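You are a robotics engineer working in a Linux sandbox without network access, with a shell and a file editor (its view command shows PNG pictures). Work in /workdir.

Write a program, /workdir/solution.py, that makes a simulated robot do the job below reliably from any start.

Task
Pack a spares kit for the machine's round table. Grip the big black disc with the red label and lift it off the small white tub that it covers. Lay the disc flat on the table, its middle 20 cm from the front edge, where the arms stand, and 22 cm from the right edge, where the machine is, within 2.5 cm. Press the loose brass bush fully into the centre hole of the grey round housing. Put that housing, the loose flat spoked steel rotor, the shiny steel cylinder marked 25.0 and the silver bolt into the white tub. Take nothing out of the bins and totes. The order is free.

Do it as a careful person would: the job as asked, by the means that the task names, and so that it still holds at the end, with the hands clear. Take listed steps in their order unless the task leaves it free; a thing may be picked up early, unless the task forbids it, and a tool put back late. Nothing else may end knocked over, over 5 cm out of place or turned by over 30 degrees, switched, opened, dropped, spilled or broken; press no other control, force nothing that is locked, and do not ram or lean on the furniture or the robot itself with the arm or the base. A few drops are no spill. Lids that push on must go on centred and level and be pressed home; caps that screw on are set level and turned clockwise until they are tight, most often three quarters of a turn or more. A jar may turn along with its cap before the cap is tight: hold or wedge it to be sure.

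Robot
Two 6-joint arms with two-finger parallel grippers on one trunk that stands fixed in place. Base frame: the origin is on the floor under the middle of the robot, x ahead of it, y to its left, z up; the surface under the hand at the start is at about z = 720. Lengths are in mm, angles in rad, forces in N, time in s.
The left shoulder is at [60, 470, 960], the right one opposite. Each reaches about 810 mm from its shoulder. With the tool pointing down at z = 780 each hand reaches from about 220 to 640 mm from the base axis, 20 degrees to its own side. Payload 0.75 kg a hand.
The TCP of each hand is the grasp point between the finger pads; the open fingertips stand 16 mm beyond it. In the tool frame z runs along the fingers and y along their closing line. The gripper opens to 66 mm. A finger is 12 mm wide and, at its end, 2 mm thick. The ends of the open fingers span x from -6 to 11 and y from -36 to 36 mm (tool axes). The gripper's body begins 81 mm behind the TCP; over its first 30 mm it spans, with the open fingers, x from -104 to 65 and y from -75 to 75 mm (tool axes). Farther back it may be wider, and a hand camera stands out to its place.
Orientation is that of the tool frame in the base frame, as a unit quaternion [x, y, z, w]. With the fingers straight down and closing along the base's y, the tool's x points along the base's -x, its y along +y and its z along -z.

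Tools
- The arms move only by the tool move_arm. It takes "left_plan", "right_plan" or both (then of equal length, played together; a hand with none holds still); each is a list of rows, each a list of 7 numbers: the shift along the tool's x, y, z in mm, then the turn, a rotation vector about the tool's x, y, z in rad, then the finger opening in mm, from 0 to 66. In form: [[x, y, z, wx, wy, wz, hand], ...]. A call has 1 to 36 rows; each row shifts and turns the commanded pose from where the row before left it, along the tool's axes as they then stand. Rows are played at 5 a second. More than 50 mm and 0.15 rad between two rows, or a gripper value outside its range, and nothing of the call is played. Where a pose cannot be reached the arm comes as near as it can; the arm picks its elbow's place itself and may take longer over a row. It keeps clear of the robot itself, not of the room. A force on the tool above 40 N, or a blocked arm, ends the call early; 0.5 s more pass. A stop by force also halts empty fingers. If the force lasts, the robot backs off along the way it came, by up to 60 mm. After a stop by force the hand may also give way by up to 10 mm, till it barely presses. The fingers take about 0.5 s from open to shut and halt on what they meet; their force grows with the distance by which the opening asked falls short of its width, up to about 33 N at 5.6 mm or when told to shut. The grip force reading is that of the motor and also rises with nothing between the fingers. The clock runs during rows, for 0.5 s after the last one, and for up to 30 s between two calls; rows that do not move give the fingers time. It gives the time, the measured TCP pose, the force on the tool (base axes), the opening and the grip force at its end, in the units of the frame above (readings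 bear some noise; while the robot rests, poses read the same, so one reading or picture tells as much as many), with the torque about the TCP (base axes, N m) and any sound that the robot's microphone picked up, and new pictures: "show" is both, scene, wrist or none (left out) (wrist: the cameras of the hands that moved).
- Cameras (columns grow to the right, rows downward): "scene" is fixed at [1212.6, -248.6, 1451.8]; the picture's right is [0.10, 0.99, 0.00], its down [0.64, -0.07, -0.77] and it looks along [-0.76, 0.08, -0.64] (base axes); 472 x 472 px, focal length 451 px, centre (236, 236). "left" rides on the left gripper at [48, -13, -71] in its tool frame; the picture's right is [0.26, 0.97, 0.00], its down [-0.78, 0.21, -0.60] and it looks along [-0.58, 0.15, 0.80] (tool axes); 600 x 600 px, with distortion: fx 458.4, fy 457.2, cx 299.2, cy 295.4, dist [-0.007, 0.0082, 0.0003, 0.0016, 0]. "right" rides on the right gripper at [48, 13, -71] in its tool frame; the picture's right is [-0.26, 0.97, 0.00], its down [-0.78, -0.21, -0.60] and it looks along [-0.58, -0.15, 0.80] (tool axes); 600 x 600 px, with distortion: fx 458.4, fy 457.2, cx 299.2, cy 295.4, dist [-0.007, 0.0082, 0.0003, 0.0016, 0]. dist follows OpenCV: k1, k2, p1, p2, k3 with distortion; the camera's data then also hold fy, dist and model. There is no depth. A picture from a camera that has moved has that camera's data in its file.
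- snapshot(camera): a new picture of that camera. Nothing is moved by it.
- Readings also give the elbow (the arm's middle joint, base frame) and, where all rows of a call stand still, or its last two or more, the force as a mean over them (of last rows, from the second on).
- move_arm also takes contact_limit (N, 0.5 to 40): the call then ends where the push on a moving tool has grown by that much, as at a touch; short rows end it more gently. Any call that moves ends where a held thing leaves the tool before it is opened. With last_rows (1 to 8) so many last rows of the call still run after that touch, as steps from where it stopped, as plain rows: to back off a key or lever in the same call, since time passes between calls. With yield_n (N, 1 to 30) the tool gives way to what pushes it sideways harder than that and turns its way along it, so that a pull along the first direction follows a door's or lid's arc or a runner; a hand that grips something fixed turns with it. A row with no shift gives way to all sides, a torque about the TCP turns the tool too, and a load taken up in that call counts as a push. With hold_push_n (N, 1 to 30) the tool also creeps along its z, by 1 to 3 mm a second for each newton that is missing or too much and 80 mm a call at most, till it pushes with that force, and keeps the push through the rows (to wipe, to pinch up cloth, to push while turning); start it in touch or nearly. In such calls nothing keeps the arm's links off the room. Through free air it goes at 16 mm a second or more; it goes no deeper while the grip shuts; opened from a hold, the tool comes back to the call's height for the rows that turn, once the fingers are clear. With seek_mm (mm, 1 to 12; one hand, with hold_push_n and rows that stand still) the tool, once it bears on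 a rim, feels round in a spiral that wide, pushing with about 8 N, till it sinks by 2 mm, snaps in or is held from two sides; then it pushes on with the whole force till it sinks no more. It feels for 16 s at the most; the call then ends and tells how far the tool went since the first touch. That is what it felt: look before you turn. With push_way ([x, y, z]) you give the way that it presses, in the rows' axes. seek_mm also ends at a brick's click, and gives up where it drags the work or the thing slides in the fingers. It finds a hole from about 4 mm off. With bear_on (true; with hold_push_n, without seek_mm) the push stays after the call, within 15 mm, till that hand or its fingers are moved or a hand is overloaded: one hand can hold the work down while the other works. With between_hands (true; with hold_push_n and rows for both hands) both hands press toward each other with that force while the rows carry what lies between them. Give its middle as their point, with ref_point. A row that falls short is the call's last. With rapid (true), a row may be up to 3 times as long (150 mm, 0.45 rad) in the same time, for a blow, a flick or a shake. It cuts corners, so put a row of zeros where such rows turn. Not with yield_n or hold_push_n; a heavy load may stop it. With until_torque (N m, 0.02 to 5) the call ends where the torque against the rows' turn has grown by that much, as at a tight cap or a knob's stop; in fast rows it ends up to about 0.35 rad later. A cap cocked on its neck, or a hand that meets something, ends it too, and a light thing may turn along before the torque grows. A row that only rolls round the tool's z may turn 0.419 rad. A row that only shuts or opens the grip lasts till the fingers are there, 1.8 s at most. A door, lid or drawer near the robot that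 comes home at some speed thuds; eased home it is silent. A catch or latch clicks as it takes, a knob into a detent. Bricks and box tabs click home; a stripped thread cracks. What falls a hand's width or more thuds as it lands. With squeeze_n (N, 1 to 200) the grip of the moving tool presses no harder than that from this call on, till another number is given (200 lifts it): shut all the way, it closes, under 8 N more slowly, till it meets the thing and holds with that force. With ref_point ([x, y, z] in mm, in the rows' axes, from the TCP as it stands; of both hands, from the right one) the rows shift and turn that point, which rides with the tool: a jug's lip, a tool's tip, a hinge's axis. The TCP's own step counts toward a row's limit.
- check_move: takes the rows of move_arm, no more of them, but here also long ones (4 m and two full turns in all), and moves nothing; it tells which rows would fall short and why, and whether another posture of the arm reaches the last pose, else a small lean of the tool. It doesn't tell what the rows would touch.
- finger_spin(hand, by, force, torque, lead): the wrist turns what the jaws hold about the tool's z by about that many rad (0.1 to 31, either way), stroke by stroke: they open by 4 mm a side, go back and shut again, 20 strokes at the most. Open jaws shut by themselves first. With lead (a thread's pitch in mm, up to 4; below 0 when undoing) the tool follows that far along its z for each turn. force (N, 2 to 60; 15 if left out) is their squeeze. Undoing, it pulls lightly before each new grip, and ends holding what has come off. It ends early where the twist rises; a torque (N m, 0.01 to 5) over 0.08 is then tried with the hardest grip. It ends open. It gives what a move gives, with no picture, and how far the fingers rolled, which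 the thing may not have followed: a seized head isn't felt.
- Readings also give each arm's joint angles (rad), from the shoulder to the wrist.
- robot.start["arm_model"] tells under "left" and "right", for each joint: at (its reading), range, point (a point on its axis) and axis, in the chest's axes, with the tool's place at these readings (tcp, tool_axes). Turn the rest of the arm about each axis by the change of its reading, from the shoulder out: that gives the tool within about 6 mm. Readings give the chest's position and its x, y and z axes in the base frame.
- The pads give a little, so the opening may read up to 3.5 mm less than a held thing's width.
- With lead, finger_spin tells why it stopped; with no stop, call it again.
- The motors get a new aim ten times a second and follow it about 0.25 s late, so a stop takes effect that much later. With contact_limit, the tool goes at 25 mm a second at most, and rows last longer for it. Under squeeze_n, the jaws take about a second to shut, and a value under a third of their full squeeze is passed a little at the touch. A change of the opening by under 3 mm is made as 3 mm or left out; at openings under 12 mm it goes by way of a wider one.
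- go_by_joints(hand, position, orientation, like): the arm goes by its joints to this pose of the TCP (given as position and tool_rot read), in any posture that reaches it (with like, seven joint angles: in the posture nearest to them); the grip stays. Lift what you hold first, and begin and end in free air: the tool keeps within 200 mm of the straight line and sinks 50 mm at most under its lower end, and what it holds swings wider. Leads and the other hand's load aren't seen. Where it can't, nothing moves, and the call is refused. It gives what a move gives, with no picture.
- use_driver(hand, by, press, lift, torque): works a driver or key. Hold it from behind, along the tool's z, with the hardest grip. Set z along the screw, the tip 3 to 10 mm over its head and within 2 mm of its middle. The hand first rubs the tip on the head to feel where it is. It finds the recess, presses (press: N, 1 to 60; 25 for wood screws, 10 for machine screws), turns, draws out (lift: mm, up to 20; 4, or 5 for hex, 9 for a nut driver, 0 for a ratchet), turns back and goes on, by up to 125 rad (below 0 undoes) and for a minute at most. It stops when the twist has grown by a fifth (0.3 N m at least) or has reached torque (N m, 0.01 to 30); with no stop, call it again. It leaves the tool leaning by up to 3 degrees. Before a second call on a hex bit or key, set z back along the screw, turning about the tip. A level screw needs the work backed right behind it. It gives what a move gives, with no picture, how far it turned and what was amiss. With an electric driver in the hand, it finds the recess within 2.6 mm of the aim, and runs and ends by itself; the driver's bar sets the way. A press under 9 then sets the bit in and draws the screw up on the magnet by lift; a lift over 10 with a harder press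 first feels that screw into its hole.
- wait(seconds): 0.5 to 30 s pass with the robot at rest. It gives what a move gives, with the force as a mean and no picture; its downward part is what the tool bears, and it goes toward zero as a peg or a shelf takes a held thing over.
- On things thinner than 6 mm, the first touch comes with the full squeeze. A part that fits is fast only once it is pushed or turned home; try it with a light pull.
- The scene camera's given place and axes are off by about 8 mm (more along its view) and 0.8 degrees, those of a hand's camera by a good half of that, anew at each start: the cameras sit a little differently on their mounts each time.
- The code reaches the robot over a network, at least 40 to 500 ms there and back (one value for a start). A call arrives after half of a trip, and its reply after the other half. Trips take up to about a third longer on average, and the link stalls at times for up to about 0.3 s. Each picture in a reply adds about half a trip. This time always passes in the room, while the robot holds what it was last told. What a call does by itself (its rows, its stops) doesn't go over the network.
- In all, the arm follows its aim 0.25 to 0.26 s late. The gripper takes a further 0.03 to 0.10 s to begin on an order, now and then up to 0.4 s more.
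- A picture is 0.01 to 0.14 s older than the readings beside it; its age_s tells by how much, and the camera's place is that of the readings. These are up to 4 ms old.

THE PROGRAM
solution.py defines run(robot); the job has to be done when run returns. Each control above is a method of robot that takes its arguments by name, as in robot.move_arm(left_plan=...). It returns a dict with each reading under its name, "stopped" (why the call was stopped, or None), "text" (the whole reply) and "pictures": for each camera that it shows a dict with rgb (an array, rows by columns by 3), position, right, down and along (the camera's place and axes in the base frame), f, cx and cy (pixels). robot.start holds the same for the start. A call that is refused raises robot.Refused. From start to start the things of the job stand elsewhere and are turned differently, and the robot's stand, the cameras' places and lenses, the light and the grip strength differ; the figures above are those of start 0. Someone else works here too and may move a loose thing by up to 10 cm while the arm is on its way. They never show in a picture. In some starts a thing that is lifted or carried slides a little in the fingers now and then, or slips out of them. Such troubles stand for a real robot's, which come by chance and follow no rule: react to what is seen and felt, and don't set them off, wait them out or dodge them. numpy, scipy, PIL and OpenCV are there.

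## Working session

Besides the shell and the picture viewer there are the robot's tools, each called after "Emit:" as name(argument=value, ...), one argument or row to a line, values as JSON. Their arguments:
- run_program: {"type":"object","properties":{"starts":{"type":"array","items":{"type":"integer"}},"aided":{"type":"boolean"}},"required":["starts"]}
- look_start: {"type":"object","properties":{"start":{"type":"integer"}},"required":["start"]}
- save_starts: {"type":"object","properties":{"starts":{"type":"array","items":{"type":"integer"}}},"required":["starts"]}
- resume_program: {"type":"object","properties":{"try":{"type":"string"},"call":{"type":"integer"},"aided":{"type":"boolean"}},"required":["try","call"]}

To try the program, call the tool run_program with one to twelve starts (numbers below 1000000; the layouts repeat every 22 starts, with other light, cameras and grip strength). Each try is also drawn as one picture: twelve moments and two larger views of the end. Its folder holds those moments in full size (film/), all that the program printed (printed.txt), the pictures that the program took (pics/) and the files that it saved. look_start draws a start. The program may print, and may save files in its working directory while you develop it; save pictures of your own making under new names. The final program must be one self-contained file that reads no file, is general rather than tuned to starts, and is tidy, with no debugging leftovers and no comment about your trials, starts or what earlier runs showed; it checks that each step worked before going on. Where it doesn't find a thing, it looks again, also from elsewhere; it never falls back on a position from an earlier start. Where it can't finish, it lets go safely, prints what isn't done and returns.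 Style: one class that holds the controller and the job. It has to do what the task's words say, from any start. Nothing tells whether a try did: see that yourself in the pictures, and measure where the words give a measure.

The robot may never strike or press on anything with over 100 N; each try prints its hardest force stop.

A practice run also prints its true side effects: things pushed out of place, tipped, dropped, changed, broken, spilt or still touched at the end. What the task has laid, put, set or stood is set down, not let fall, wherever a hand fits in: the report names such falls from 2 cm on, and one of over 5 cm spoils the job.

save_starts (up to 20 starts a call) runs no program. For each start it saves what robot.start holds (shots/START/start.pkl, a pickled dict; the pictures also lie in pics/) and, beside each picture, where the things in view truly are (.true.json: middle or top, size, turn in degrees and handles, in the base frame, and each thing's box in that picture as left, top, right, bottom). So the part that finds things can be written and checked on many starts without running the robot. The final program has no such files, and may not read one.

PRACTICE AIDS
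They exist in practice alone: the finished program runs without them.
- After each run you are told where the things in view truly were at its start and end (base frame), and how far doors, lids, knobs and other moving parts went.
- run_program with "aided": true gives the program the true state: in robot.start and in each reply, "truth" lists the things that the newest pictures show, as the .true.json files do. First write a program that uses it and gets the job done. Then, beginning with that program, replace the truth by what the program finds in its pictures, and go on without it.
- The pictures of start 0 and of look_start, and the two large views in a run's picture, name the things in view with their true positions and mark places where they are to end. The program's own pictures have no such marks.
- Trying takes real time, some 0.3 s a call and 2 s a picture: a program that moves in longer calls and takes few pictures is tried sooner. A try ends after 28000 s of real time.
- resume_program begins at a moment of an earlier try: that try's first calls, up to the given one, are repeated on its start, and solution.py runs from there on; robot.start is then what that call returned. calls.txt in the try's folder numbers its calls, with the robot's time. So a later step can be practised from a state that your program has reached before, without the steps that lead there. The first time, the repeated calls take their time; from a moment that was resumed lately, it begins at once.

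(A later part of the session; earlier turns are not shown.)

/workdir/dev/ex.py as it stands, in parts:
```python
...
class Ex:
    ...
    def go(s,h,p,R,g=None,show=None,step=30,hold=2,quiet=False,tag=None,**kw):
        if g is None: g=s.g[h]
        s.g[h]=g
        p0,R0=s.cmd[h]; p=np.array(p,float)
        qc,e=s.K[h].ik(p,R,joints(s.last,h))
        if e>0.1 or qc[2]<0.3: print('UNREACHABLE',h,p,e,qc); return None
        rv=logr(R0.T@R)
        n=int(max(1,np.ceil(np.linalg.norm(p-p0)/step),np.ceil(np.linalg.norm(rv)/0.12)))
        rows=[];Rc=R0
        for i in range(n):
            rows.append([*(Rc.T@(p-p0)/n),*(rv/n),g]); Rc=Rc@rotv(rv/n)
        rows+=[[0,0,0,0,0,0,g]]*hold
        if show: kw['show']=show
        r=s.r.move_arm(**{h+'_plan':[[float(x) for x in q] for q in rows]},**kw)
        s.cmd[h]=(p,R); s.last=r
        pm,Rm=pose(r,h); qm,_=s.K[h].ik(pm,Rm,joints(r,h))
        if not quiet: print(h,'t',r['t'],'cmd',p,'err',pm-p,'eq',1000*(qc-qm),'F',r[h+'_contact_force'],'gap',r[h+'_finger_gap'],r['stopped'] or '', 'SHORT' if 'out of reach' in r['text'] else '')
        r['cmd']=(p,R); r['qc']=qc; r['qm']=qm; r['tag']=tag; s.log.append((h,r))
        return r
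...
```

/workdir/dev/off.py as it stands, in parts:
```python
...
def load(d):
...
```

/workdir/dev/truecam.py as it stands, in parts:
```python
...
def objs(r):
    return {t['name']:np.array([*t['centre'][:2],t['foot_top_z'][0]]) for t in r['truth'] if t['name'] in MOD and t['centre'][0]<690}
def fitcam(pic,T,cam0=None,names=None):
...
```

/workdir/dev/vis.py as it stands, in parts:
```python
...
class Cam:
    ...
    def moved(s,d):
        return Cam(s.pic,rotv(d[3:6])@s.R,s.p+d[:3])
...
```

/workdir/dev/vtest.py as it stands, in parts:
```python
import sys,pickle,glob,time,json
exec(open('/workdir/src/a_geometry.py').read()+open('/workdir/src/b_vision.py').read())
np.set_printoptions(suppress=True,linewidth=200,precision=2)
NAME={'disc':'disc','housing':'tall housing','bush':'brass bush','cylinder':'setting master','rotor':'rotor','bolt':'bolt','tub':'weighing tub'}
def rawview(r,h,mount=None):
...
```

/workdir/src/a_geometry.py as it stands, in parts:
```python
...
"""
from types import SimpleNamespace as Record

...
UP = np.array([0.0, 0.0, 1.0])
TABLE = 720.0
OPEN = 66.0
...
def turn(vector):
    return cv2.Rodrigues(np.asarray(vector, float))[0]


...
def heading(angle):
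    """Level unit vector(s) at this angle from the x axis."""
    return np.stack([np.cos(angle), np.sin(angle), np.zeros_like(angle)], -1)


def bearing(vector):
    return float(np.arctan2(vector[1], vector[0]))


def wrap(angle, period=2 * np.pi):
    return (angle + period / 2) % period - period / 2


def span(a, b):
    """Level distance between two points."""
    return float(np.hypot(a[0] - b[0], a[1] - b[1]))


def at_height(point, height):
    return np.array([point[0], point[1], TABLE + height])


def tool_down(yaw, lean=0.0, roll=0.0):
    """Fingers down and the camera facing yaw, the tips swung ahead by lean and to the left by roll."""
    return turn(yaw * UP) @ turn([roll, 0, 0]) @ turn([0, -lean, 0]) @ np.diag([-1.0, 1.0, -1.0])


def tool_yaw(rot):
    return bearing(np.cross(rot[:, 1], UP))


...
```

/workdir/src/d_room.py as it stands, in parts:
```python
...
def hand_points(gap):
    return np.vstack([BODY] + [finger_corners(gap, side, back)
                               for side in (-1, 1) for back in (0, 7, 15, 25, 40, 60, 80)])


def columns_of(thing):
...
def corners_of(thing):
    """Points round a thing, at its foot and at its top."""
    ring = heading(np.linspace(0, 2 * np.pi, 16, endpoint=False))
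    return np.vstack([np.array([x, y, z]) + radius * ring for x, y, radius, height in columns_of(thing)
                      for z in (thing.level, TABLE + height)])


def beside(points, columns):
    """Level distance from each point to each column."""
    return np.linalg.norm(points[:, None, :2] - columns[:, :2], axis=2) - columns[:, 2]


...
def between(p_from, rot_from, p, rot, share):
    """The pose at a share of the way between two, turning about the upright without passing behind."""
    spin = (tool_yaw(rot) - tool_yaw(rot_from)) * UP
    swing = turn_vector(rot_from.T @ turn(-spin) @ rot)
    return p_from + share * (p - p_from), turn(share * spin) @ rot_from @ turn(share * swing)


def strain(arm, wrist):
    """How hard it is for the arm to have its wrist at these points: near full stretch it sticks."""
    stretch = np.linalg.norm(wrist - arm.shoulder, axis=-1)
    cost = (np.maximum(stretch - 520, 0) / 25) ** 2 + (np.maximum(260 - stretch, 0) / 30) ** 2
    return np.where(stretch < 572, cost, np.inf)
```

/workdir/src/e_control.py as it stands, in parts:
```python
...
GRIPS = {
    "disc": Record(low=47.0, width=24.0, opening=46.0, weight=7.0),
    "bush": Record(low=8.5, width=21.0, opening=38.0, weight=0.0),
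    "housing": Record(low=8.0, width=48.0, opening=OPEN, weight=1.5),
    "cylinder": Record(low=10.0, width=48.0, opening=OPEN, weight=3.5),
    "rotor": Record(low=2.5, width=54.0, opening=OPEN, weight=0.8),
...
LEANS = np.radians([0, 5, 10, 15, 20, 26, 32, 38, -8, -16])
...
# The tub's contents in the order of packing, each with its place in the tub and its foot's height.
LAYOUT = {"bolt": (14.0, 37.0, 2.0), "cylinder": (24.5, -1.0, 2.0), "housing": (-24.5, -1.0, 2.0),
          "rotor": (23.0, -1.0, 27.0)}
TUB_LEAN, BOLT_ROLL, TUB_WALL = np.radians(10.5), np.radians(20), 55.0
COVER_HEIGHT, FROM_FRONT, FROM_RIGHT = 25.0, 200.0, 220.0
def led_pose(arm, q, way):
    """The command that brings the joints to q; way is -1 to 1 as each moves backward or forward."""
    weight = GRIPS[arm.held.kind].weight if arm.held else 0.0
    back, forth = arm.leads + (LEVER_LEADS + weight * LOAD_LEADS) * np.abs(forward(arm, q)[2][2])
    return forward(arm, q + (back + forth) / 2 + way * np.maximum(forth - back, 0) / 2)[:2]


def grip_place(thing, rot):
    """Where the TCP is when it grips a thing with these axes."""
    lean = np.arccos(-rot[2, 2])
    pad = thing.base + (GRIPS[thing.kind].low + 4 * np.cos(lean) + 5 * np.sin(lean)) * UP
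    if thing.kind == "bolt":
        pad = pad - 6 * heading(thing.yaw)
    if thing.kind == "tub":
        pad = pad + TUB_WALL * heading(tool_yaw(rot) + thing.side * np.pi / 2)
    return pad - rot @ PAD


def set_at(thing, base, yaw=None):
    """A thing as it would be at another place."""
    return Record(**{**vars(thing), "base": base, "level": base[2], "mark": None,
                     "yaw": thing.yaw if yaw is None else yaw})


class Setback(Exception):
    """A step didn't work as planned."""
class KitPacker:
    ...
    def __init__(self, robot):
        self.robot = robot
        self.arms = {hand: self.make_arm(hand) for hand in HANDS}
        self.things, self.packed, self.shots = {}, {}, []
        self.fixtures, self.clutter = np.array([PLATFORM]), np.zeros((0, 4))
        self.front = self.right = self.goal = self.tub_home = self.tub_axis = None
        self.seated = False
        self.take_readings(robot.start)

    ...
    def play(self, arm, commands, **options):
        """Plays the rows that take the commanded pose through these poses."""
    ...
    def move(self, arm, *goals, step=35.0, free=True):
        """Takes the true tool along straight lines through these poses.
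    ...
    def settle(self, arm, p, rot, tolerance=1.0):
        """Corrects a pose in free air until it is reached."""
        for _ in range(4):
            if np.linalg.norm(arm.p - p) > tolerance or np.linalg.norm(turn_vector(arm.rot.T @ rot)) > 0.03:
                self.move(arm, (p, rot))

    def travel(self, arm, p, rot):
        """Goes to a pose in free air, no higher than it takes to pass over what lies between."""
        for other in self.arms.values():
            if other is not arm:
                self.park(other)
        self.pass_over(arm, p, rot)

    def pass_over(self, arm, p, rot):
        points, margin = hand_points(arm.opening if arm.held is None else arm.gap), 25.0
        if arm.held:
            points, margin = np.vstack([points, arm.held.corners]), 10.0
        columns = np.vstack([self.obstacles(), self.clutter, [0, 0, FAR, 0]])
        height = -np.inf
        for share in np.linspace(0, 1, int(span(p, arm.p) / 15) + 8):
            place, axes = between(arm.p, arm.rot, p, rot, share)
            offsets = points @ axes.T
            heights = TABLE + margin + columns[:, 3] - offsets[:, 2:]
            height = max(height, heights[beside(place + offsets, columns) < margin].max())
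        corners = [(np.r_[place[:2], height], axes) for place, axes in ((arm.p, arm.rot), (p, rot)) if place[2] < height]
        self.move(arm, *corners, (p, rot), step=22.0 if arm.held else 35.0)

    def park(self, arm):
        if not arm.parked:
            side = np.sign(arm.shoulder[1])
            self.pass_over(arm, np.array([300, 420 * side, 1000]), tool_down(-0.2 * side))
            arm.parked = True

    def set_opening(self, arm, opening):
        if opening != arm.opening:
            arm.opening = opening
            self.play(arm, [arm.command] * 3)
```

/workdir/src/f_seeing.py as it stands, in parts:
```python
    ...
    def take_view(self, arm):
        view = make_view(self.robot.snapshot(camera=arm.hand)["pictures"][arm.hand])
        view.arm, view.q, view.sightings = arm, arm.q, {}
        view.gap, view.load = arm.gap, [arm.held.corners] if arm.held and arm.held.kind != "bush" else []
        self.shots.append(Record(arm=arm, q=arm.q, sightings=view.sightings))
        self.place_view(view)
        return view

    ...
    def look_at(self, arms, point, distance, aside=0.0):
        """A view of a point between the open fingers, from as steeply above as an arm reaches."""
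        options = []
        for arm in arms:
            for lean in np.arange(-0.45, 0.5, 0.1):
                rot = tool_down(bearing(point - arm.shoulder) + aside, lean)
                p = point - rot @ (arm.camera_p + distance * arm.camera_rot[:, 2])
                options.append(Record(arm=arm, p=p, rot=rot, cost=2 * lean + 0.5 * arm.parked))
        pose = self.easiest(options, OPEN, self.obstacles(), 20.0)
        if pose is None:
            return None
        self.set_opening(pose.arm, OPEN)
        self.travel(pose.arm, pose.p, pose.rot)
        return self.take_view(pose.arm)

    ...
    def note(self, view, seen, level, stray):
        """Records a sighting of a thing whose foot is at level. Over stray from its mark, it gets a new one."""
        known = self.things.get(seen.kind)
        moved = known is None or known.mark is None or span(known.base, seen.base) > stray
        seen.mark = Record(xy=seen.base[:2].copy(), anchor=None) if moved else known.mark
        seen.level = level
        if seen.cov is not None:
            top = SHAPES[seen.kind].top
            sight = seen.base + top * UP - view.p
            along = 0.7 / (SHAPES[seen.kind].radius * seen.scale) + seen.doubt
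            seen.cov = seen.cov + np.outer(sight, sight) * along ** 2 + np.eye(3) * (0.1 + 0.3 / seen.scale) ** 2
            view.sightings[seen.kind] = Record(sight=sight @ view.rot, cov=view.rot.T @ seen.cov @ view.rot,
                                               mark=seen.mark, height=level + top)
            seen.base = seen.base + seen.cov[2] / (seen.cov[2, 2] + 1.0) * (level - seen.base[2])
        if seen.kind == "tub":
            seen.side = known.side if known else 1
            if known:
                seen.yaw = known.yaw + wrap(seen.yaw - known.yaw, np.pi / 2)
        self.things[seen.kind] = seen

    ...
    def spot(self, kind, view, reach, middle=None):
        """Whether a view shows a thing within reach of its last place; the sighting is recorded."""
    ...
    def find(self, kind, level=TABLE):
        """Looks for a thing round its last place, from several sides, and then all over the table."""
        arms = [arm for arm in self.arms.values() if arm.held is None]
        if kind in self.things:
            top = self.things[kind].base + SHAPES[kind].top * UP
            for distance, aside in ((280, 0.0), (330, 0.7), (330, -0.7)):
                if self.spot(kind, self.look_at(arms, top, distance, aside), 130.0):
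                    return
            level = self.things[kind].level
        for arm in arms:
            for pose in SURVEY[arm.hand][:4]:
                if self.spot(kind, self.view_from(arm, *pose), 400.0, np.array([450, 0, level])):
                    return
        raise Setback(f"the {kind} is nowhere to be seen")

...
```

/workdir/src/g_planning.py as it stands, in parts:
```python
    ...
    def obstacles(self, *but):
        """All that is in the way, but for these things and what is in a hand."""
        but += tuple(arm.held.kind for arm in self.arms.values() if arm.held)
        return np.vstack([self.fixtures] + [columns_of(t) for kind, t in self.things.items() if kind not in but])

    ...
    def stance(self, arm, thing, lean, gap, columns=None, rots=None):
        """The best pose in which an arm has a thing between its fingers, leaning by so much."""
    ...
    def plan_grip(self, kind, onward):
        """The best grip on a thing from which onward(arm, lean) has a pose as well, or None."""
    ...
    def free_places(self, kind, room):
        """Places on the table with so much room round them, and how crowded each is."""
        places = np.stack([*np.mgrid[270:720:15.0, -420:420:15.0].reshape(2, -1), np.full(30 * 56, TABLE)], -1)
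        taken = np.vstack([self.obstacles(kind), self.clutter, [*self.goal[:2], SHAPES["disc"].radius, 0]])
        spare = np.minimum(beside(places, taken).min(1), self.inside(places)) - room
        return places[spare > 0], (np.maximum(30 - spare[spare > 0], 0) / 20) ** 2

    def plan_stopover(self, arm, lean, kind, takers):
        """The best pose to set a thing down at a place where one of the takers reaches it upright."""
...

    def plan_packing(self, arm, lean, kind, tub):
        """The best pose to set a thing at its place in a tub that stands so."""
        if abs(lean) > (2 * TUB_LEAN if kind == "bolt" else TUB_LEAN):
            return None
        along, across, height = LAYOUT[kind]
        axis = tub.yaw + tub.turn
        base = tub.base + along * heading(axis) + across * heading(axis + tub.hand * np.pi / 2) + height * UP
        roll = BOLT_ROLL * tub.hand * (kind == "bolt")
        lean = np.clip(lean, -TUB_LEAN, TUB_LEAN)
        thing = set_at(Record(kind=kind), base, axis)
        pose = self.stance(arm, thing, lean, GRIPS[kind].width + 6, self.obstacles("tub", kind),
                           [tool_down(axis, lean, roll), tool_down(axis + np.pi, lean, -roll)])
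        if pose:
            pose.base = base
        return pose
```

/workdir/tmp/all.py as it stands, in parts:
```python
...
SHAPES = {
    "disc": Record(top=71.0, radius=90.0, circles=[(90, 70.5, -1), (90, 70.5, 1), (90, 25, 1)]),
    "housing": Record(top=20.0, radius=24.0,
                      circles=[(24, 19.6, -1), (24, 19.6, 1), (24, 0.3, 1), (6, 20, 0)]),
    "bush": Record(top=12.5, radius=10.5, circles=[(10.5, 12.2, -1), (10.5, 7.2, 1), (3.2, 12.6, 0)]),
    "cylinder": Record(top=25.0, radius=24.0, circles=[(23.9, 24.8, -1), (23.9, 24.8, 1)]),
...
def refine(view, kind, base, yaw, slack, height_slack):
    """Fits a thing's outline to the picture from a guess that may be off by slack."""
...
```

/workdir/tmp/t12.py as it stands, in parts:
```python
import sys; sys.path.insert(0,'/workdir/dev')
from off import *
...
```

```bash
cd /workdir; python3 - <<'E'
def sub(f,a,b,n=1):
    s=open(f).read(); assert a in s,(f,a); open(f,'w').write(s.replace(a,b,n))
E_='/workdir/src/e_control.py'; F='/workdir/src/f_seeing.py'; G='/workdir/src/g_planning.py'
sub(E_,'''    if thing.kind == "tub":
        pad = pad + TUB_WALL * heading(tool_yaw(rot) + thing.side * np.pi / 2)
''','')
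sub(E_,'''LAYOUT = {"bolt": (14.0, 37.0, 2.0), "cylinder": (24.5, -1.0, 2.0), "housing": (-24.5, -1.0, 2.0),
          "rotor": (23.0, -1.0, 27.0)}''','''LAYOUT = {"bolt": (0.0, 37.0, 2.0), "cylinder": (24.5, 0.0, 2.0), "housing": (-24.5, 0.0, 2.0),
          "rotor": (23.0, 0.0, 27.0)}''')
sub(E_,'self.tub_home = self.tub_axis = None','self.tub_home = None')
s=open(E_).read(); a=s.index('    def pass_over'); b=s.index('    def park')
s=s[:a]+'''    def pass_over(self, arm, p, rot):
        points, margin, stair = hand_points(arm.opening), 25.0, FAR
        if arm.held:
            points, stair = np.vstack([hand_points(arm.gap), arm.held.corners]), 20.0
            margin = 10.0 + GRIPS[arm.held.kind].weight
        columns = np.vstack([self.obstacles(), self.clutter, [0, 0, FAR, 0]])
        poses = [between(arm.p, arm.rot, p, rot, share) for share in np.linspace(0, 1, int(span(p, arm.p) / 15) + 8)]
        needs = []
        for place, axes in poses:
            offsets = points @ axes.T
            heights = TABLE + margin + columns[:, 3] - offsets[:, 2:]
            needs.append(heights[beside(place + offsets, columns) < margin].max())
        needs = np.maximum(np.maximum(needs[:-1], needs[1:]), min(p[2], arm.p[2]))
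        needs = np.minimum(np.maximum.accumulate(needs), np.maximum.accumulate(needs[::-1])[::-1])
        levels = np.r_[arm.p[2], needs.max() - (needs.max() - needs) // stair * stair, p[2]]
        corners = []
        for k, (place, axes) in enumerate(poses):
            before, after = levels[k:k + 2]
            heights = [after] * int(after > before + 1) if k == 0 else [before] * int(before > after + 1) \\
                if k == len(poses) - 1 else [before, after] * int(before != after)
            corners += [(np.r_[place[:2], height], axes) for height in heights]
        self.move(arm, *corners, (p, rot), step=22.0 if arm.held else 35.0)

'''+s[b:]
open(E_,'w').write(s)
sub(E_,'''        if opening != arm.opening:
            arm.opening = opening''','''        if opening != arm.opening and arm.held is None:
            arm.opening = opening''')
sub(F,'''                p = point - rot @ (arm.camera_p + distance * arm.camera_rot[:, 2])''','''                p = point - rot @ (arm.camera_p + distance * arm.camera_rot @ [0, 0.33 if arm.held else -0.15, 1])''')
sub(F,'''            seen.side = known.side if known else 1
            if known:
                seen.yaw = known.yaw + wrap(seen.yaw - known.yaw, np.pi / 2)
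''','''            shoulder = min((arm.shoulder for arm in self.arms.values()), key=lambda at: span(at, seen.base))
            axis = known.yaw if self.packed else bearing(seen.base - shoulder)
            seen.yaw = axis + wrap(seen.yaw - axis, np.pi / 2)
''')
sub(F,'''arms = [arm for arm in self.arms.values() if arm.held is None]''','''arms = [arm for arm in self.arms.values() if arm.held] or list(self.arms.values())''')
s=open(G).read(); a=s.index('    def plan_packing')
s=s[:a]+'''    def plan_packing(self, arm, lean, kind, tub):
        """The best pose to set a thing at its place in a tub that stands so."""
        if abs(lean) > (2 * TUB_LEAN if kind == "bolt" else TUB_LEAN):
            return None
        along, across, height = LAYOUT[kind]
        side = np.sign(wrap(bearing(tub.base - arm.shoulder) - tub.yaw))
        base = tub.base + along * heading(tub.yaw) + side * across * heading(tub.yaw + np.pi / 2) + height * UP
        lean, roll = np.clip(lean, -TUB_LEAN, TUB_LEAN), BOLT_ROLL * side * (kind == "bolt")
        pose = self.stance(arm, Record(kind=kind, base=base, yaw=tub.yaw), lean, GRIPS[kind].width + 6,
                           self.obstacles("tub", kind),
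                           [tool_down(tub.yaw, lean, roll), tool_down(tub.yaw + np.pi, lean, -roll)])
        if pose:
            pose.base = base
        return pose

    def packers(self, tub):
        """The arms that can fill a tub that stands so."""
        return [arm for arm in self.arms.values()
                if all(self.plan_packing(arm, LEANS[2], kind, tub) for kind in LAYOUT if kind not in self.packed)]

    def plan_pinch(self, tub, there):
        """The best poses in which a hand pinches one wall of the tub, where it is and at another place."""
        best, columns = None, self.obstacles("tub")
        for arm, quarter, side, lean in product(self.arms.values(), np.arange(4) * np.pi / 2, (-1, 1), LEANS[:7]):
            poses = [self.stance(arm, set_at(t, t.base + TUB_WALL * heading(t.yaw + quarter + side * np.pi / 2)), lean,
                                 GRIPS["tub"].opening, columns, [tool_down(t.yaw + quarter, lean)]) for t in (tub, there)]
            if all(poses):
                poses[0].cost += poses[1].cost + (lean / 0.4) ** 2
                if best is None or poses[0].cost < best[0].cost:
                    best = poses
        return best
'''
open(G,'w').write(s)
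sub('/workdir/src/a_geometry.py','from types import','from itertools import product\nfrom types import')
E
cat > src/h_job.py <<'E'

    # ------------------------------------------------------------ handling

    def holder(self, kind):
        return next((arm for arm in self.arms.values() if arm.held and arm.held.kind == kind), None)

    def close_in(self, grip, kind):
        """Brings the open fingers before a thing, aiming anew by sight. False if it has been moved."""
        arm, rot, planned = grip.arm, grip.rot, self.things[kind]
        if kind == "disc":
            self.find(kind)
            distances = ()
        else:
            distances = (75.0,) if kind == "bolt" else (90.0, (37 - GRIPS[kind].low) / -rot[2, 2])
        self.set_opening(arm, GRIPS[kind].opening)
        for distance in distances:
            self.travel(arm, grip_place(self.things[kind], rot) - distance * rot[:, 2], rot)
            if not self.spot(kind, self.take_view(arm), 130.0 if distance > 70 else 20.0):
                self.find(kind)
                return False
            if span(planned.base, self.things[kind].base) > 12:
                return False
        thing = self.things[kind]
        return span(planned.base, thing.base) < 12 and (kind != "bolt" or abs(wrap(thing.yaw - planned.yaw)) < 0.2)

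    def lower(self, arm, p, rot, tolerance=4.0):
        """Goes slowly to a pose among things, and fails if something is in the way."""
        self.move(arm, (p, rot), step=12.0, free=False)
        if np.linalg.norm(arm.p - p) > 1.5:
            self.move(arm, (2 * p - arm.p if np.linalg.norm(arm.p - p) < tolerance else p, rot), free=False)
        if np.linalg.norm(arm.p - p) > tolerance:
            raise Setback(f"something is in the way of the {arm.hand} hand")

    def shut_on(self, arm, thing, lean):
        self.set_opening(arm, 0.0)
        self.play(arm, [arm.command] * 2)
        offset = (thing.base - arm.p) @ arm.rot
        if thing.kind != "tub":
            offset[1] = 0.0
        arm.held = Record(kind=thing.kind, lean=lean, offset=offset, axis=heading(thing.yaw) @ arm.rot,
                          corners=(corners_of(thing) - arm.p) @ arm.rot)
        self.check_hold(arm)

    def check_hold(self, arm):
        kind = arm.held.kind
        if abs(arm.gap + 1 - GRIPS[kind].width) > 5:
            self.forget_hold(arm)
            raise Setback(f"the {kind} is not between the fingers")

    def forget_hold(self, arm):
        """Takes it that the held thing now stands below where it was in the hand."""
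        held, arm.held = arm.held, None
        base = at_height(arm.p + arm.rot @ held.offset, 0)
        covers = held.kind == "disc" and span(base, self.things["tub"].base) < 30
        self.things[held.kind] = set_at(self.things[held.kind], base + covers * COVER_HEIGHT * UP,
                                        bearing(arm.rot @ held.axis))

    def take(self, kind, onward):
        """Picks a thing up with a grip that suits what comes next, and returns the arm."""
        if self.holder(kind):
            return self.holder(kind)
        for _ in range(4):
            grip = self.plan_grip(kind, onward)
            if grip is None:
                raise Setback(f"no hand gets at the {kind}")
            self.log('grip', kind, grip.arm.hand, 'lean', np.degrees(grip.lean), 'yaw', np.degrees(tool_yaw(grip.rot)), 'cost', grip.cost)
            if self.close_in(grip, kind):
                break
        else:
            raise Setback(f"the {kind} doesn't keep its place")
        arm, rot, thing = grip.arm, grip.rot, self.things[kind]
        p = grip_place(thing, rot)
        before = p - max(SHAPES[kind].top + 22 - GRIPS[kind].low, 20) / -rot[2, 2] * rot[:, 2]
        if np.linalg.norm(arm.p - before) > 25:
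            self.travel(arm, p - 45 * rot[:, 2], rot)
        self.settle(arm, before, rot)
        self.lower(arm, p, rot)
        if kind == "disc" and "tub" not in self.things:
            self.things["tub"] = set_at(Record(kind="tub"), at_height(thing.base, 0), 0.0)
        self.shut_on(arm, thing, grip.lean)
        self.move(arm, (arm.p + 14 * UP, rot), step=10.0)
        self.check_hold(arm)
        return arm

    def put_down(self, arm, base, rot, hover=20.0, opening=None):
        """Sets the held thing down with its foot at base, lets go and draws the fingers clear."""
        p = base - rot @ arm.held.offset
        self.travel(arm, p + hover * UP, rot)
        self.settle(arm, p + hover * UP, rot, 1.5)
        self.check_hold(arm)
        self.move(arm, (p - 2 * UP, rot), step=12.0, free=False)
        self.check_hold(arm)
        if arm.p[2] - p[2] > 8:
            raise Setback(f"the {arm.held.kind} has met something on its way down")
        self.let_go(arm, opening or GRIPS[arm.held.kind].opening, hover + 25)

    def let_go(self, arm, opening, rise):
        self.forget_hold(arm)
        self.play(arm, [led_pose(arm, arm.q, 0)])
        self.set_opening(arm, opening)
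        self.move(arm, (arm.p + rise * UP, arm.rot), step=15.0, free=False)

    def stop_over(self, kind, takers):
        """Sets a thing down at a free place where one of these arms reaches it easily."""
        arm = self.take(kind, lambda arm, lean: self.plan_stopover(arm, lean, kind, takers))
        pose = self.plan_stopover(arm, arm.held.lean, kind, takers)
        if pose is None:
            raise Setback(f"there is no room for the {kind}")
        self.put_down(arm, pose.base, pose.rot)

    def move_tub(self, base, yaw):
        """Takes the tub by a wall to another place: it is lifted while it is empty, and slid after that."""
        tub = self.things["tub"]
        poses = self.plan_pinch(tub, set_at(tub, base, yaw))
        if poses is None:
            raise Setback("no hand gets at the tub")
        here, there = poses
        arm = here.arm
        self.log('pinch', arm.hand, np.degrees(here.lean), np.degrees(tool_yaw(here.rot)), tub.base, '->', base)
        self.set_opening(arm, GRIPS["tub"].opening)
        self.travel(arm, here.p + 40 * UP, here.rot)
        self.settle(arm, here.p + 25 * UP, here.rot, 1.5)
        self.lower(arm, here.p, here.rot)
        self.shut_on(arm, tub, here.lean)
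        if self.packed:
            self.move(arm, (there.p, there.rot), step=8.0, free=False)
            self.let_go(arm, GRIPS["tub"].opening, 45.0)
        else:
            self.put_down(arm, base, there.rot)
        self.find("tub")

    # ------------------------------------------------------------ the job

    def lay_disc(self):
        """Lifts the disc off the tub and lays it at its place."""
        there = set_at(self.things["disc"], self.goal)
        if not self.holder("disc"):
            for kind in [kind for kind in self.things if kind not in ("disc", "tub")]:
                if beside(self.goal[None], columns_of(self.things[kind])).min() < SHAPES["disc"].radius + 10:
                    self.stop_over(kind, self.arms.values())
        if self.holder("disc") or span(self.things["disc"].base, self.goal) > 12:
            def onward(arm, lean):
                return self.stance(arm, there, lean, GRIPS["disc"].opening)

            arm = self.take("disc", onward)
            self.put_down(arm, self.goal, onward(arm, arm.held.lean).rot)
        self.find("disc")
        if span(self.things["disc"].base, self.goal) > 12:
            raise Setback("the disc lies off its place")
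        self.find("tub")

    def ready_tub(self):
        """Draws the tub nearer if no arm reaches all over its floor."""
        tub = self.things["tub"]
        if self.packers(tub):
            return
        self.tub_home = self.tub_home or tub
        places, costs = self.free_places("tub", 88)
        costs += np.linalg.norm(places - tub.base, axis=1) / 30
        costs += np.min([strain(arm, places + 215 * UP) for arm in self.arms.values()], 0)
        for base in places[np.argsort(costs)[:20]]:
            if self.packers(set_at(tub, base)) and self.plan_pinch(tub, set_at(tub, base)):
                self.move_tub(base, tub.yaw)
                break
        if not self.packers(self.things["tub"]):
            raise Setback("the tub is out of reach")

    def check_tub(self, arm):
        """Aims anew at the tub from above it, by as much of its rim as shows beside the held thing."""
        tub, view = self.things["tub"], self.take_view(arm)
        seen = refine(view, "tub", tub.base, tub.yaw, 4.0, 3.0)
        self.log_seen("tub", seen, view)
        if seen.in_view < 0.12 or seen.fit < 0.6 or span(seen.base, tub.base) > 10:
            self.find("tub")
        else:
            self.things["tub"] = set_at(tub, at_height(seen.base, 0), seen.yaw)

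    def pack(self, kind):
        """Puts a thing into the tub."""
        def onward(arm, lean):
            return self.plan_packing(arm, lean, kind, self.things["tub"])

        if not self.holder(kind):
            self.ready_tub()
            if kind not in self.things:
                self.find(kind)
            if not self.plan_grip(kind, onward):
                self.stop_over(kind, self.packers(self.things["tub"]))
        arm = self.take(kind, onward)
        pose = onward(arm, arm.held.lean)
        if pose:
            base = at_height(self.things["tub"].base - 28 * heading(tool_yaw(pose.rot)), 75)
            rot = tool_down(tool_yaw(pose.rot), pose.lean)
            self.travel(arm, base - rot @ arm.held.offset, rot)
            self.check_tub(arm)
            pose = onward(arm, arm.held.lean)
        if pose is None:
            self.stop_over(kind, self.arms.values())
            raise Setback("the tub has been moved out of reach")
        tub, base = self.things["tub"], pose.base
        if kind == "bolt":
            base = base + 14 * pose.rot @ arm.held.axis
        self.put_down(arm, base, pose.rot, TABLE + 73 - base[2], GRIPS[kind].width + (12 if kind == "bolt" else 6))
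        self.packed[kind] = self.things.pop(kind)
        self.find("tub")
        if np.abs((base - self.things["tub"].base) @ turn(self.things["tub"].yaw * UP))[:2].max() > TUB_WALL:
            self.things[kind] = self.packed.pop(kind)
            raise Setback(f"the {kind} has come down beside the tub")

    def return_tub(self):
        """Slides the tub back to where it stood."""
        for _ in range(3):
            tub, home = self.things["tub"], self.tub_home
            if home is None or span(tub.base, home.base) < 20 and abs(wrap(tub.yaw - home.yaw, np.pi / 2)) < 0.25:
                return
            self.move_tub(home.base, tub.yaw + wrap(home.yaw - tub.yaw, np.pi / 2))
        raise Setback("the tub is not back at its place")

    def recover(self):
        """After a setback: draws the hands up, and looks for what has been lost."""
        for arm in self.arms.values():
            if arm.parked:
                continue
            lost = arm.held.kind if arm.held and abs(arm.gap + 1 - GRIPS[arm.held.kind].width) > 5 else None
            if lost:
                self.forget_hold(arm)
            if arm.held is None and arm.opening == 0:
                self.set_opening(arm, arm.gap + 12 if arm.gap < 54 else OPEN)
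            self.move(arm, (np.r_[arm.p[:2], max(arm.p[2], min(arm.p[2] + 50, TABLE + 100))], arm.rot), step=15.0, free=False)
            if lost:
                self.find(lost)

    def attempt(self, step, *arguments):
        """Whether a step of the job gets done within a few tries."""
        for again in range(6):
            try:
                if again:
                    self.recover()
                step(*arguments)
                return True
            except (Setback, self.robot.Refused) as setback:
                print(f"Setback: {setback}")
                self.log('SETBACK', setback)
        return False
E
cat > dev/lib.py <<'E'
import glob,pickle,time
_src=''.join(open(f).read() for f in sorted(glob.glob('/workdir/src/[a-z]_*.py')))
open('/workdir/tmp/all.py','w').write(_src)
exec(compile(_src,'/workdir/tmp/all.py','exec'))
np.set_printoptions(suppress=True,linewidth=220,precision=1)
NAME={'disc':'disc','housing':'tall housing','bush':'brass bush','cylinder':'setting master','rotor':'rotor','bolt':'bolt','tub':'weighing tub'}
class Spy:
    def __init__(s,r): s.r=r; s.start=r.start; s.Refused=r.Refused; s.log=[('start',{},r.start)]; s.truth={}; s.eat(r.start)
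    def eat(s,rep):
        for t in rep.get('truth') or []:
            for k,n in NAME.items():
                if t['name']==n and 'centre' in t and t['centre'][0]<s.truth.get('disc0',[600])[0]+130:
                    if k in s.truth and k in('rotor','bush','housing') and np.linalg.norm(np.subtract(t['centre'],s.truth[k]['centre']))>5 and t['centre'][0]>s.truth.get('disc0',[600])[0]+90: continue
                    s.truth[k]=t
                    if k=='disc': s.truth.setdefault('disc0',t['centre'])
    def __getattr__(s,n):
        def f(**kw):
            rep=getattr(s.r,n)(**kw); s.log.append((n,kw,rep)); s.eat(rep); return rep
        return f
class Dev(KitPacker):
    def __init__(s,robot):
        s.f=open('out.txt','w'); s.views=[]; super().__init__(Spy(robot))
    def log(s,*a): print(f'[{len(s.robot.log)-1}]',*[round(x,2) if isinstance(x,float) else x for x in a],file=s.f,flush=True)
    def log_move(s,arm,goal,q,way):
        s.log('  mv',arm.hand[0],'t',s.reply['t'],'to',goal[0].round(0),'err',(arm.p-goal[0]).round(1),'D %.0f'%np.linalg.norm(arm.p-200*arm.rot[:,2]-arm.shoulder),'F',s.reply[arm.hand+'_contact_force'],'gap',arm.gap,arm.held.kind if arm.held else '',s.reply['text'][s.reply['text'].find('ound'):][:40] if 'ound' in s.reply['text'] else '')
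    def log_seen(s,kind,seen,view):
        tr=s.robot.truth.get(kind); tr=(tr['centre'],tr['foot_top_z'][0],tr['yaw'],tr['tilt']) if tr else None
        s.views.append(dict(i=len(s.robot.log)-1,kind=kind,seen=seen and {k:v for k,v in vars(seen).items() if k!='mark'},p=view.p,rot=view.rot,gap=view.gap,load=view.load,hand=view.arm.hand,cp=view.arm.camera_p,cr=view.arm.camera_rot))
        s.log('  see',kind,*((seen.base,'yaw %.0f fit %.2f view %.2f'%(np.degrees(seen.yaw),seen.fit,seen.in_view)) if seen else ('NONE',)),'truth',tr)
    def report(s):
        for k,t in s.things.items():
            tr=s.robot.truth.get(k)
            s.log('   ',k,t.base,'truth err',(t.base[:2]-tr['centre'][:2]) if tr else None)
        for h,a in s.arms.items(): s.log('   ',h,np.degrees(a.errors[:6]),a.errors[6:9],np.degrees(a.errors[9:]))
    def save(s): pickle.dump(s.robot.log,open('log.pkl','wb')); pickle.dump(s.views,open('views.pkl','wb'))
E
cat > solution.py <<'E'
import sys; sys.path.insert(0,'/workdir/dev')
from lib import *
def run(robot):
    J=Dev(robot)
    try: go(J)
    finally: J.save()
def go(J):
    J.attempt(J.survey); J.report()
    J.attempt(J.lay_disc); J.report()
    for k in LAYOUT: J.attempt(J.pack,k)
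    J.attempt(J.return_tub)
    for a in J.arms.values(): J.park(a)
    J.report()
E
python3 -c "
import sys; sys.path.insert(0,'/workdir/dev'); import lib"
```

```text
(no output)
```

Emit:
run_program(
  starts=[2],
  aided=true,
)

```text
start 2: the program crashed; ended at 178 s after 81 calls; force stops 31, the hardest at 40 N; side effects: disc is still touched; picture: runs/013_start2/film.png
truly, at the start (base frame, mm): disc middle [522.0, 0.0, 773.0], turned -90.0 degrees; stores table top [320.0, -50.0, 720.0], turned -90.0 degrees; tall housing middle [324.0, 77.0, 735.0], turned -18.0 degrees; rotor middle [323.0, 299.0, 726.0], turned 15.0 degrees; weighing tub middle [522.0, 0.0, 750.0], turned -90.0 degrees; setting master middle [495.0, 266.0, 732.0], turned 134.0 degrees; bolt middle [402.0, 32.0, 729.0], turned -117.0 degrees; brass bush middle [412.0, 160.0, 726.0], turned -90.0 degrees; rotor middle [718.0, -90.0, 730.0], turned -65.0 degrees; parts scale tare button middle [376.0, 425.0, 739.0], slid to -0.0 (shut 0.0, open 2.0); bin middle [750.0, -90.0, 800.0], turned -90.0 degrees; rotor middle [718.0, -150.0, 730.0], turned -40.0 degrees
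truly, at the end (base frame, mm): disc middle [463.0, -33.0, 813.0], turned -91.0 degrees; stores table top [320.0, -50.0, 720.0], turned -90.0 degrees; tall housing middle [324.0, 77.0, 735.0], turned -18.0 degrees; rotor middle [323.0, 299.0, 726.0], turned 15.0 degrees; weighing tub middle [491.0, -18.0, 751.0], turned -89.0 degrees; setting master middle [495.0, 266.0, 732.0], turned 134.0 degrees; bolt middle [402.0, 32.0, 729.0], turned -117.0 degrees; brass bush middle [412.0, 160.0, 726.0], turned -90.0 degrees; parts scale tare button middle [376.0, 425.0, 739.0], slid to -0.0 (shut 0.0, open 2.0); rotor middle [718.0, -90.0, 730.0], turned -65.0 degrees; bin middle [750.0, -90.0, 800.0], turned -90.0 degrees; rotor middle [718.0, -150.0, 730.0], turned -40.0 degrees; parts scale middle [462.0, 480.0, 729.0], turned -90.0 degrees; brass bush middle [745.0, 105.0, 743.0], turned 10.0 degrees; finished housing middle [745.0, 105.0, 737.0], turned 10.0 degrees; rotor middle [782.0, -90.0, 730.0], turned 10.0 degrees
truly, parts that move: parts scale tare button slides from 0 (shut) to 2 (open) mm: -0 at the start, -0 to -0 on the way, -0 at the end
t hand): the force on the tool passed its limit at 40 N (the readings are from after the stop); the commanded pose is now the measured one
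Setback: the right arm was stopped: stopped in row 5 (right hand): the force on the tool passed its limit at 40 N (the readings are from after the stop); the commanded pose is now the measured one
Setback: the right arm was stopped: stopped in row 6 (right hand): the force on the tool passed its limit at 40 N (the readings are from after the stop); the commanded pose is now the measured one
Setback: the right arm was stopped: stopped in row 3 (right hand): the force on the tool passed its limit at 40 N (the readings are from after the stop); the commanded pose is now the measured one
Setback: the right arm was stopped: stopped in row 3 (right hand): the force on the tool passed its limit at 40 N (the readings are from after the stop); the commanded pose is now the measured one
Setback: the right arm was stopped: stopped in row 3 (right hand): the force on the tool passed its limit at 40 N (the readings are from after the stop); the commanded pose is now the measured one
Traceback (most recent call last):
  File "solution.py", line 5, in run
    try: go(J)
         ~~^^^
  File "solution.py", line 12, in go
    for a in J.arms.values(): J.park(a)
                              ~~~~~~^^^
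  File "/workdir/tmp/all.py", line 822, in park
    self.pass_over(arm, np.array([300, 420 * side, 1000]), tool_down(-0.2 * side))
    ~~~~~~~~~~~~~~^^^^^^^^^^^^^^^^^^^^^^^^^^^^^^^^^^^^^^^^^^^^^^^^^^^^^^^^^^^^^^^^
  File "/workdir/tmp/all.py", line 817, in pass_over
    self.move(arm, *corners, (p, rot), step=22.0 if arm.held else 35.0)
    ~~~~~~~~~^^^^^^^^^^^^^^^^^^^^^^^^^^^^^^^^^^^^^^^^^^^^^^^^^^^^^^^^^^
  File "/workdir/tmp/all.py", line 778, in move
    self.play(arm, commands + commands[-1:] * 2 + [led_pose(arm, q, 0)] * 2)
    ~~~~~~~~~^^^^^^^^^^^^^^^^^^^^^^^^^^^^^^^^^^^^^^^^^^^^^^^^^^^^^^^^^^^^^^^
  File "/workdir/tmp/all.py", line 751, in play
    raise Setback(f"the {arm.hand} arm was stopped: {self.reply['stopped']}")
lib.Setback: the right arm was stopped: stopped in row 3 (right hand): the force on the tool passed its limit at 40 N (the readings are from after the stop); the commanded pose is now the measured one
```

```bash
cd /workdir; cut -c1-230 runs/013_start2/out.txt | head -60
```

```text
[3]   mv l t 5.7 to [ 300.  420. 1000.] err [ 0.1 -0.5  0.2] D 343 F [2.2, -2.2, -1.5] gap 66.0  
[4]   mv r t 10.7 to [ 334. -442. 1036.] err [-0.4 -0.  -2.9] D 441 F [-5.6, -0.1, -6.9] gap 66.0  
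[6]   mv r t 14.4 to [ 303. -228. 1037.] err [ 0.4 -0.5  0.7] D 480 F [-6.1, -5.4, -5.5] gap 66.0  
[8]   mv r t 17.9 to [ 332. -101.  982.] err [-0.4  0.5  0.5] D 539 F [-3.2, -1.7, -2.0] gap 66.0  
[10]   mv r t 22.2 to [ 480. -263.  962.] err [-0.2 -1.4 -1.5] D 513 F [0.6, -0.1, -1.8] gap 66.0  
[12]   mv r t 26.3 to [ 438. -328.  887.] err [ 0.2 -0.6  0.6] D 480 F [-9.1, -2.1, -0.6] gap 66.0  
[13] mount right namespace(shift=array([-3.2,  3.8, -1.7]), merit=np.float64(0.9833333333333333))
[14]   mv r t 34.2 to [ 300. -420. 1000.] err [0.6 0.3 1.6] D 344 F [2.6, 0.8, -0.3] gap 66.0  
[15]   mv l t 38.8 to [ 311.   76. 1019.] err [-0.2  0.6  0.9] D 572 F [-11.9, 16.9, -10.2] gap 66.0  
[17]   mv l t 42.3 to [346. 140. 949.] err [ 1.4 -1.6 -0.9] D 476 F [4.4, -6.2, -0.4] gap 66.0  
[19]   mv l t 48.2 to [432. 265. 982.] err [ 0.4  0.5 -1. ] D 494 F [5.3, -3.8, 1.2] gap 66.0  
[21]   mv l t 53.3 to [ 313.  308. 1037.] err [-0.2  0.1 -1. ] D 450 F [1.4, -0.9, -0.5] gap 66.0  
[22] mount left namespace(shift=array([-0.8,  6.5,  2.2]), merit=np.float64(0.9333333333333333))
[22] edges namespace(point=array([ 131.2, -198.4,  720. ]), normal=array([-1.,  0.,  0.])) namespace(point=array([ 278.4, -502.6,  720. ]), normal=array([-0., -1.,  0.])) goal [ 330.8 -283.2  720. ] back 665.0 clutter 344
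[22]     disc [531.2  -5.2 745. ] truth err [ 9.2 -5.2]
[22]     bush [422.1 157.4 720. ] truth err [10.1 -2.6]
[22]     cylinder [506.9 263.4 720. ] truth err [11.9 -2.6]
[22]     housing [332.7  74.8 720. ] truth err [ 8.7 -2.2]
[22]     rotor [334.  298.5 720. ] truth err [11.  -0.5]
[22]     bolt [408.4  29.1 720. ] truth err [ 6.4 -2.9]
[22]     left [ 0.3  0.1 -0.6 -0.4 -1.9 -3.3] [-0.8  0.4  1.7] [-0.5 -0.   0. ]
[22]     right [-1.4 -0.2 -0.   1.4 -0.3 -1.2] [ 0.8 -0.4  1.5] [ 0.5  0.2 -0. ]
[22] grip disc right lean 32.0 yaw 44.6 cost 6.54
[23]   mv l t 77.3 to [424.  62. 946.] err [-1.  -1.3 -0.4] D 529 F [5.8, -8.1, 0.7] gap 66.0  
[24]   see disc [531.   -4.3 747.8] yaw 0 fit 0.92 view 0.93 truth ([522.0, 0.0, 773.0], 745.0, -90.0, 0)
[26]   mv l t 83.9 to [ 300.  420. 1000.] err [ 0.4 -0.7  0.6] D 343 F [4.0, 0.8, -0.9] gap 66.0  
[27]   mv r t 89.7 to [512. -25. 849.] err [-0.4  0.2  1.3] D 532 F [-7.2, -9.1, -4.0] gap 45.9  
[28]   mv r t 91.5 to [520. -17. 832.] err [ 0.1 -0.2  1.1] D 541 F [11.0, 10.1, -1.1] gap 45.9  
[29]   mv r t 93.3 to [520. -17. 832.] err [-0.3 -0.9 -1.5] D 541 F [3.7, 5.0, -1.6] gap 45.9  
[30]   mv r t 95.0 to [520. -17. 832.] err [0.7 0.8 3.1] D 541 F [7.4, 5.9, -2.5] gap 45.9  
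[31]   mv r t 96.8 to [520. -17. 832.] err [-1.4 -1.  -1.3] D 540 F [1.5, 1.0, -1.0] gap 45.9  
[32]   mv r t 99.2 to [529.  -8. 811.] err [-0.6 -0.2  1.2] D 553 F [-3.4, -2.8, -1.3] gap 45.9  
[35]   mv r t 103.7 to [529.  -8. 827.] err [ -2.2  -2.6 -13.8] D 553 F [1.3, 2.3, -12.8] gap 22.1 disc 
[36] SETBACK the right arm was stopped: stopped in row 4 (right hand): the force on the tool passed its limit at 40 N (the readings are from after the stop); the commanded pose is now the measured one
[37] SETBACK the right arm was stopped: stopped in row 4 (right hand): the force on the tool passed its limit at 40 N (the readings are from after the stop); the commanded pose is now the measured one
[38] SETBACK the right arm was stopped: stopped in row 7 (right hand): the force on the tool passed its limit at 40 N (the readings are from after the stop); the commanded pose is now the measured one
[39] SETBACK the right arm was stopped: stopped in row 7 (right hand): the force on the tool passed its limit at 40 N (the readings are from after the stop); the commanded pose is now the measured one
[40] SETBACK the right arm was stopped: stopped in row 6 (right hand): the force on the tool passed its limit at 40 N (the readings are from after the stop); the commanded pose is now the measured one
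[41] SETBACK the right arm was stopped: stopped in row 7 (right hand): the force on the tool passed its limit at 40 N (the readings are from after the stop); the commanded pose is now the measured one
[41]     disc [531.9  -5.1 745.4] truth err [21.9  0.9]
[41]     bush [422.1 157.4 720. ] truth err [10.1 -2.6]
[41]     cylinder [506.9 263.4 720. ] truth err [11.9 -2.6]
[41]     housing [332.7  74.8 720. ] truth err [ 8.7 -2.2]
[41]     rotor [334.  298.5 720. ] truth err [11.  -0.5]
[41]     bolt [408.4  29.1 720. ] truth err [ 6.4 -2.9]
[41]     tub [531.9  -5.1 720. ] truth err [17.9  2.9]
[41]     left [ 0.3  0.3 -0.7 -0.4 -1.9 -3.2] [-0.8  0.6  2. ] [-0.5 -0.1  0. ]
[41]     right [-1.3 -0.1  0.   1.4 -0.4 -1.1] [ 0.6 -0.1  1.8] [ 0.5  0.2 -0. ]
[41] pinch right 32.0 0.0 [531.9  -5.1 720. ] -> [ 450. -105.  720.]
[42] SETBACK the right arm was stopped: stopped in row 5 (right hand): the force on the tool passed its limit at 40 N (the readings are from after the stop); the commanded pose is now the measured one
[43]   mv r t 117.0 to [516. -16. 820.] err [0.5 1.4 1.5] D 559 F [-1.6, -1.5, -12.8] gap 22.1 disc 
[43] pinch right 32.0 0.0 [531.9  -5.1 720. ] -> [ 450. -105.  720.]
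[44] SETBACK the right arm was stopped: stopped in row 4 (right hand): the force on the tool passed its limit at 40 N (the readings are from after the stop); the commanded pose is now the measured one
[45]   mv r t 120.3 to [513. -17. 822.] err [0.6 2.  1. ] D 560 F [1.8, 2.0, -13.5] gap 22.1 disc 
[45] pinch right 32.0 0.0 [531.9  -5.1 720. ] -> [ 450. -105.  720.]
[46] SETBACK the right arm was stopped: stopped in row 3 (right hand): the force on the tool passed its limit at 40 N (the readings are from after the stop); the commanded pose is now the measured one
[47]   mv r t 123.3 to [512. -16. 822.] err [1.  1.1 1.7] D 560 F [-1.8, -3.3, -15.4] gap 22.1 disc 
[47] pinch right 32.0 0.0 [531.9  -5.1 720. ] -> [ 450. -105.  720.]
[48] SETBACK the right arm was stopped: stopped in row 4 (right hand): the force on the tool passed its limit at 40 N (the readings are from after the stop); the commanded pose is now the measured one
[49]   mv r t 126.6 to [511. -16. 828.] err [-0.4  1.2  1. ] D 563 F [1.6, 2.4, -13.4] gap 22.1 disc 
```

```bash
cd /workdir; cat > tmp/calls.py <<'E'
import sys,pickle,numpy as np
from scipy.spatial.transform import Rotation
np.set_printoptions(suppress=True,linewidth=220,precision=1)
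L=pickle.load(open(f'/workdir/runs/{sys.argv[1]}/log.pkl','rb')); h=sys.argv[2]
for i in range(int(sys.argv[3]),int(sys.argv[4])+1):
    n,kw,r=L[i]; rows=kw.get(h+'_plan'); R=Rotation.from_quat(L[i-1][2][h+'_tool_rot']).as_matrix()
    print(i,n,{k:v for k,v in kw.items() if 'plan' not in k},r['t'],r[h+'_position'],r[h+'_contact_force'],r[h+'_finger_gap'],np.array(r[h+'_joint angles'])[[0,1,3,4,5,6]]*1000,(r['stopped'] or '')[:60])
    if rows and len(sys.argv)>5: print(np.cumsum(np.array(rows)[:,:3]@R.T,0)[:int(sys.argv[5])].T)
E
python3 tmp/calls.py 013_start2 right 32 40 10; python3 - <<'E'
import pickle
L=pickle.load(open('/workdir/runs/013_start2/log.pkl','rb')); print(L[36][2]['text'][:1500])
E
```

```text
32 move_arm {} 99.2 [518.2, -0.3, 808.8] [-3.4, -2.8, -1.3] 45.9 [ 801.  922. 1042.  -24.  630.   19.] 
[[ -1.7   0.8   4.3   7.1   8.1   8.1   8.1   9.4   9.4]
 [ -1.6   0.4   3.3   5.6   6.6   6.6   6.6   9.6   9.6]
 [-16.1 -21.3 -27.4 -32.4 -34.3 -34.3 -34.3 -20.1 -20.1]]
33 move_arm {} 100.6 [518.3, -0.3, 808.9] [0.2, -0.6, 0.6] 22.1 [ 801.  922. 1042.  -24.  630.   19.] 
[[0. 0. 0.]
 [0. 0. 0.]
 [0. 0. 0.]]
34 move_arm {} 101.5 [518.3, -0.3, 808.9] [0.3, 0.3, 0.0] 22.1 [ 801.  922. 1042.  -24.  630.   19.] 
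[[0. 0.]
 [0. 0.]
 [0. 0.]]
35 move_arm {} 103.7 [516.2, -3.1, 809.1] [1.3, 2.3, -12.8] 22.1 [ 801.  918. 1038.  -24.  660.   19.] 
[[ 5.3  5.4  5.5  5.5  5.5  5.5  1.4  1.4]
 [ 5.7  5.6  5.6  5.6  5.6  5.6  1.7  1.7]
 [39.3 44.3 49.3 51.4 51.4 51.4 27.7 27.7]]
36 move_arm {} 105.1 [512.1, -7.5, 809.2] [8.2, 6.7, 1.7] 22.1 [ 801.  918. 1026.  -24.  716.   19.] stopped in row 4 (right hand): the force on the tool passed 
[[  2.5   2.6   2.7   2.7   2.7   0.1  -3.8 -10.  -17.9 -26.7]
 [  2.4   2.5   2.7   2.8   2.9   0.7  -4.9 -14.1 -26.5 -41.8]
 [ 21.   34.6  51.5  65.2  70.4  67.2  66.8  66.2  65.4  64.5]]
37 move_arm {} 106.3 [512.0, -7.0, 809.3] [6.7, 6.1, -0.1] 22.1 [ 801.  916. 1026.  -21.  712.   14.] stopped in row 4 (right hand): the force on the tool passed 
[[ 4.9 11.  11.  11.  11.   6.4  6.4]
 [ 5.3 11.9 11.9 11.9 11.9  7.   7. ]
 [33.7 66.9 70.6 70.6 70.6 44.6 44.6]]
38 move_arm {} 108.2 [511.4, -6.9, 812.5] [-4.9, -4.9, -2.1] 22.1 [ 801.  916. 1014.  -17.  737.   10.] stopped in row 7 (right hand): the force on the tool passed 
[[ 4.9 11.  11.  11.  11.   6.4  6.4]
 [ 5.3 11.8 11.8 11.8 11.8  7.   7. ]
 [33.7 66.9 70.5 70.5 70.5 44.5 44.5]]
39 move_arm {} 110.2 [510.4, -6.4, 812.7] [5.3, 5.1, -1.2] 22.1 [ 801.  916. 1014.  -10.  738.    7.] stopped in row 7 (right hand): the force on the tool passed 
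[[ 4.8 10.8 10.8 10.8 10.8  6.2  6.2]
 [ 5.2 11.7 11.7 11.7 11.7  6.9  6.9]
 [32.8 65.2 67.2 67.2 67.2 41.3 41.3]]
40 move_arm {} 111.7 [510.2, -6.0, 815.0] [5.3, 5.2, -0.5] 22.1 [ 801.  915. 1005.   -5.  750.    3.] stopped in row 6 (right hand): the force on the tool passed 
[[ 4.8 10.8 10.9 10.9 10.9  6.2  6.2]
 [ 5.2 11.7 11.6 11.6 11.6  6.9  6.9]
 [32.7 65.1 67.  67.  67.  41.  41. ]]
t: 105.1
left_position: [291.0, 421.0, 997.0]
left_tool_rot: [0.071, 0.997, 0.0, -0.017]
left_contact_force: [0.6, -0.6, -0.5]
left_wrist_torque: [-0.06, -0.06, -0.01]
left_finger_gap: 66.0
left_gripper_force: 0.1
left_joint angles: [0.206, -0.36, 0.0, 2.149, 0.003, 1.388, 0.061]
left_elbow: [11.1, 480.1, 1262.0]
right_position: [512.1, -7.5, 809.2]
right_tool_rot: [-0.377, 0.895, 0.086, 0.223]
right_contact_force: [8.2, 6.7, 1.7]
right_wrist_torque: [-0.39, 0.49, 0.01]
right_finger_gap: 22.1
right_gripper_force: 30.1
right_joint angles: [0.801, 0.918, 0.0, 1.026, -0.024, 0.716, 0.019]
right_elbow: [251.0, -273.0, 1095.0]
right joints allow a turn about the tool's z of: [2.967, -2.967]
chest position: [0.1, 0.1, 960.1]
chest axes: [[1.0, 0.0, -0.0001], [0.0, 1.0, 0.0], [0.0001, 0.0, 1.0]]
stops so far: 1, the hardest at 40 N
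stopped in row 4 (right hand): the force on the tool passed its limit at 40 N (the readings are from after the stop); the commanded pose is now the measured one
```

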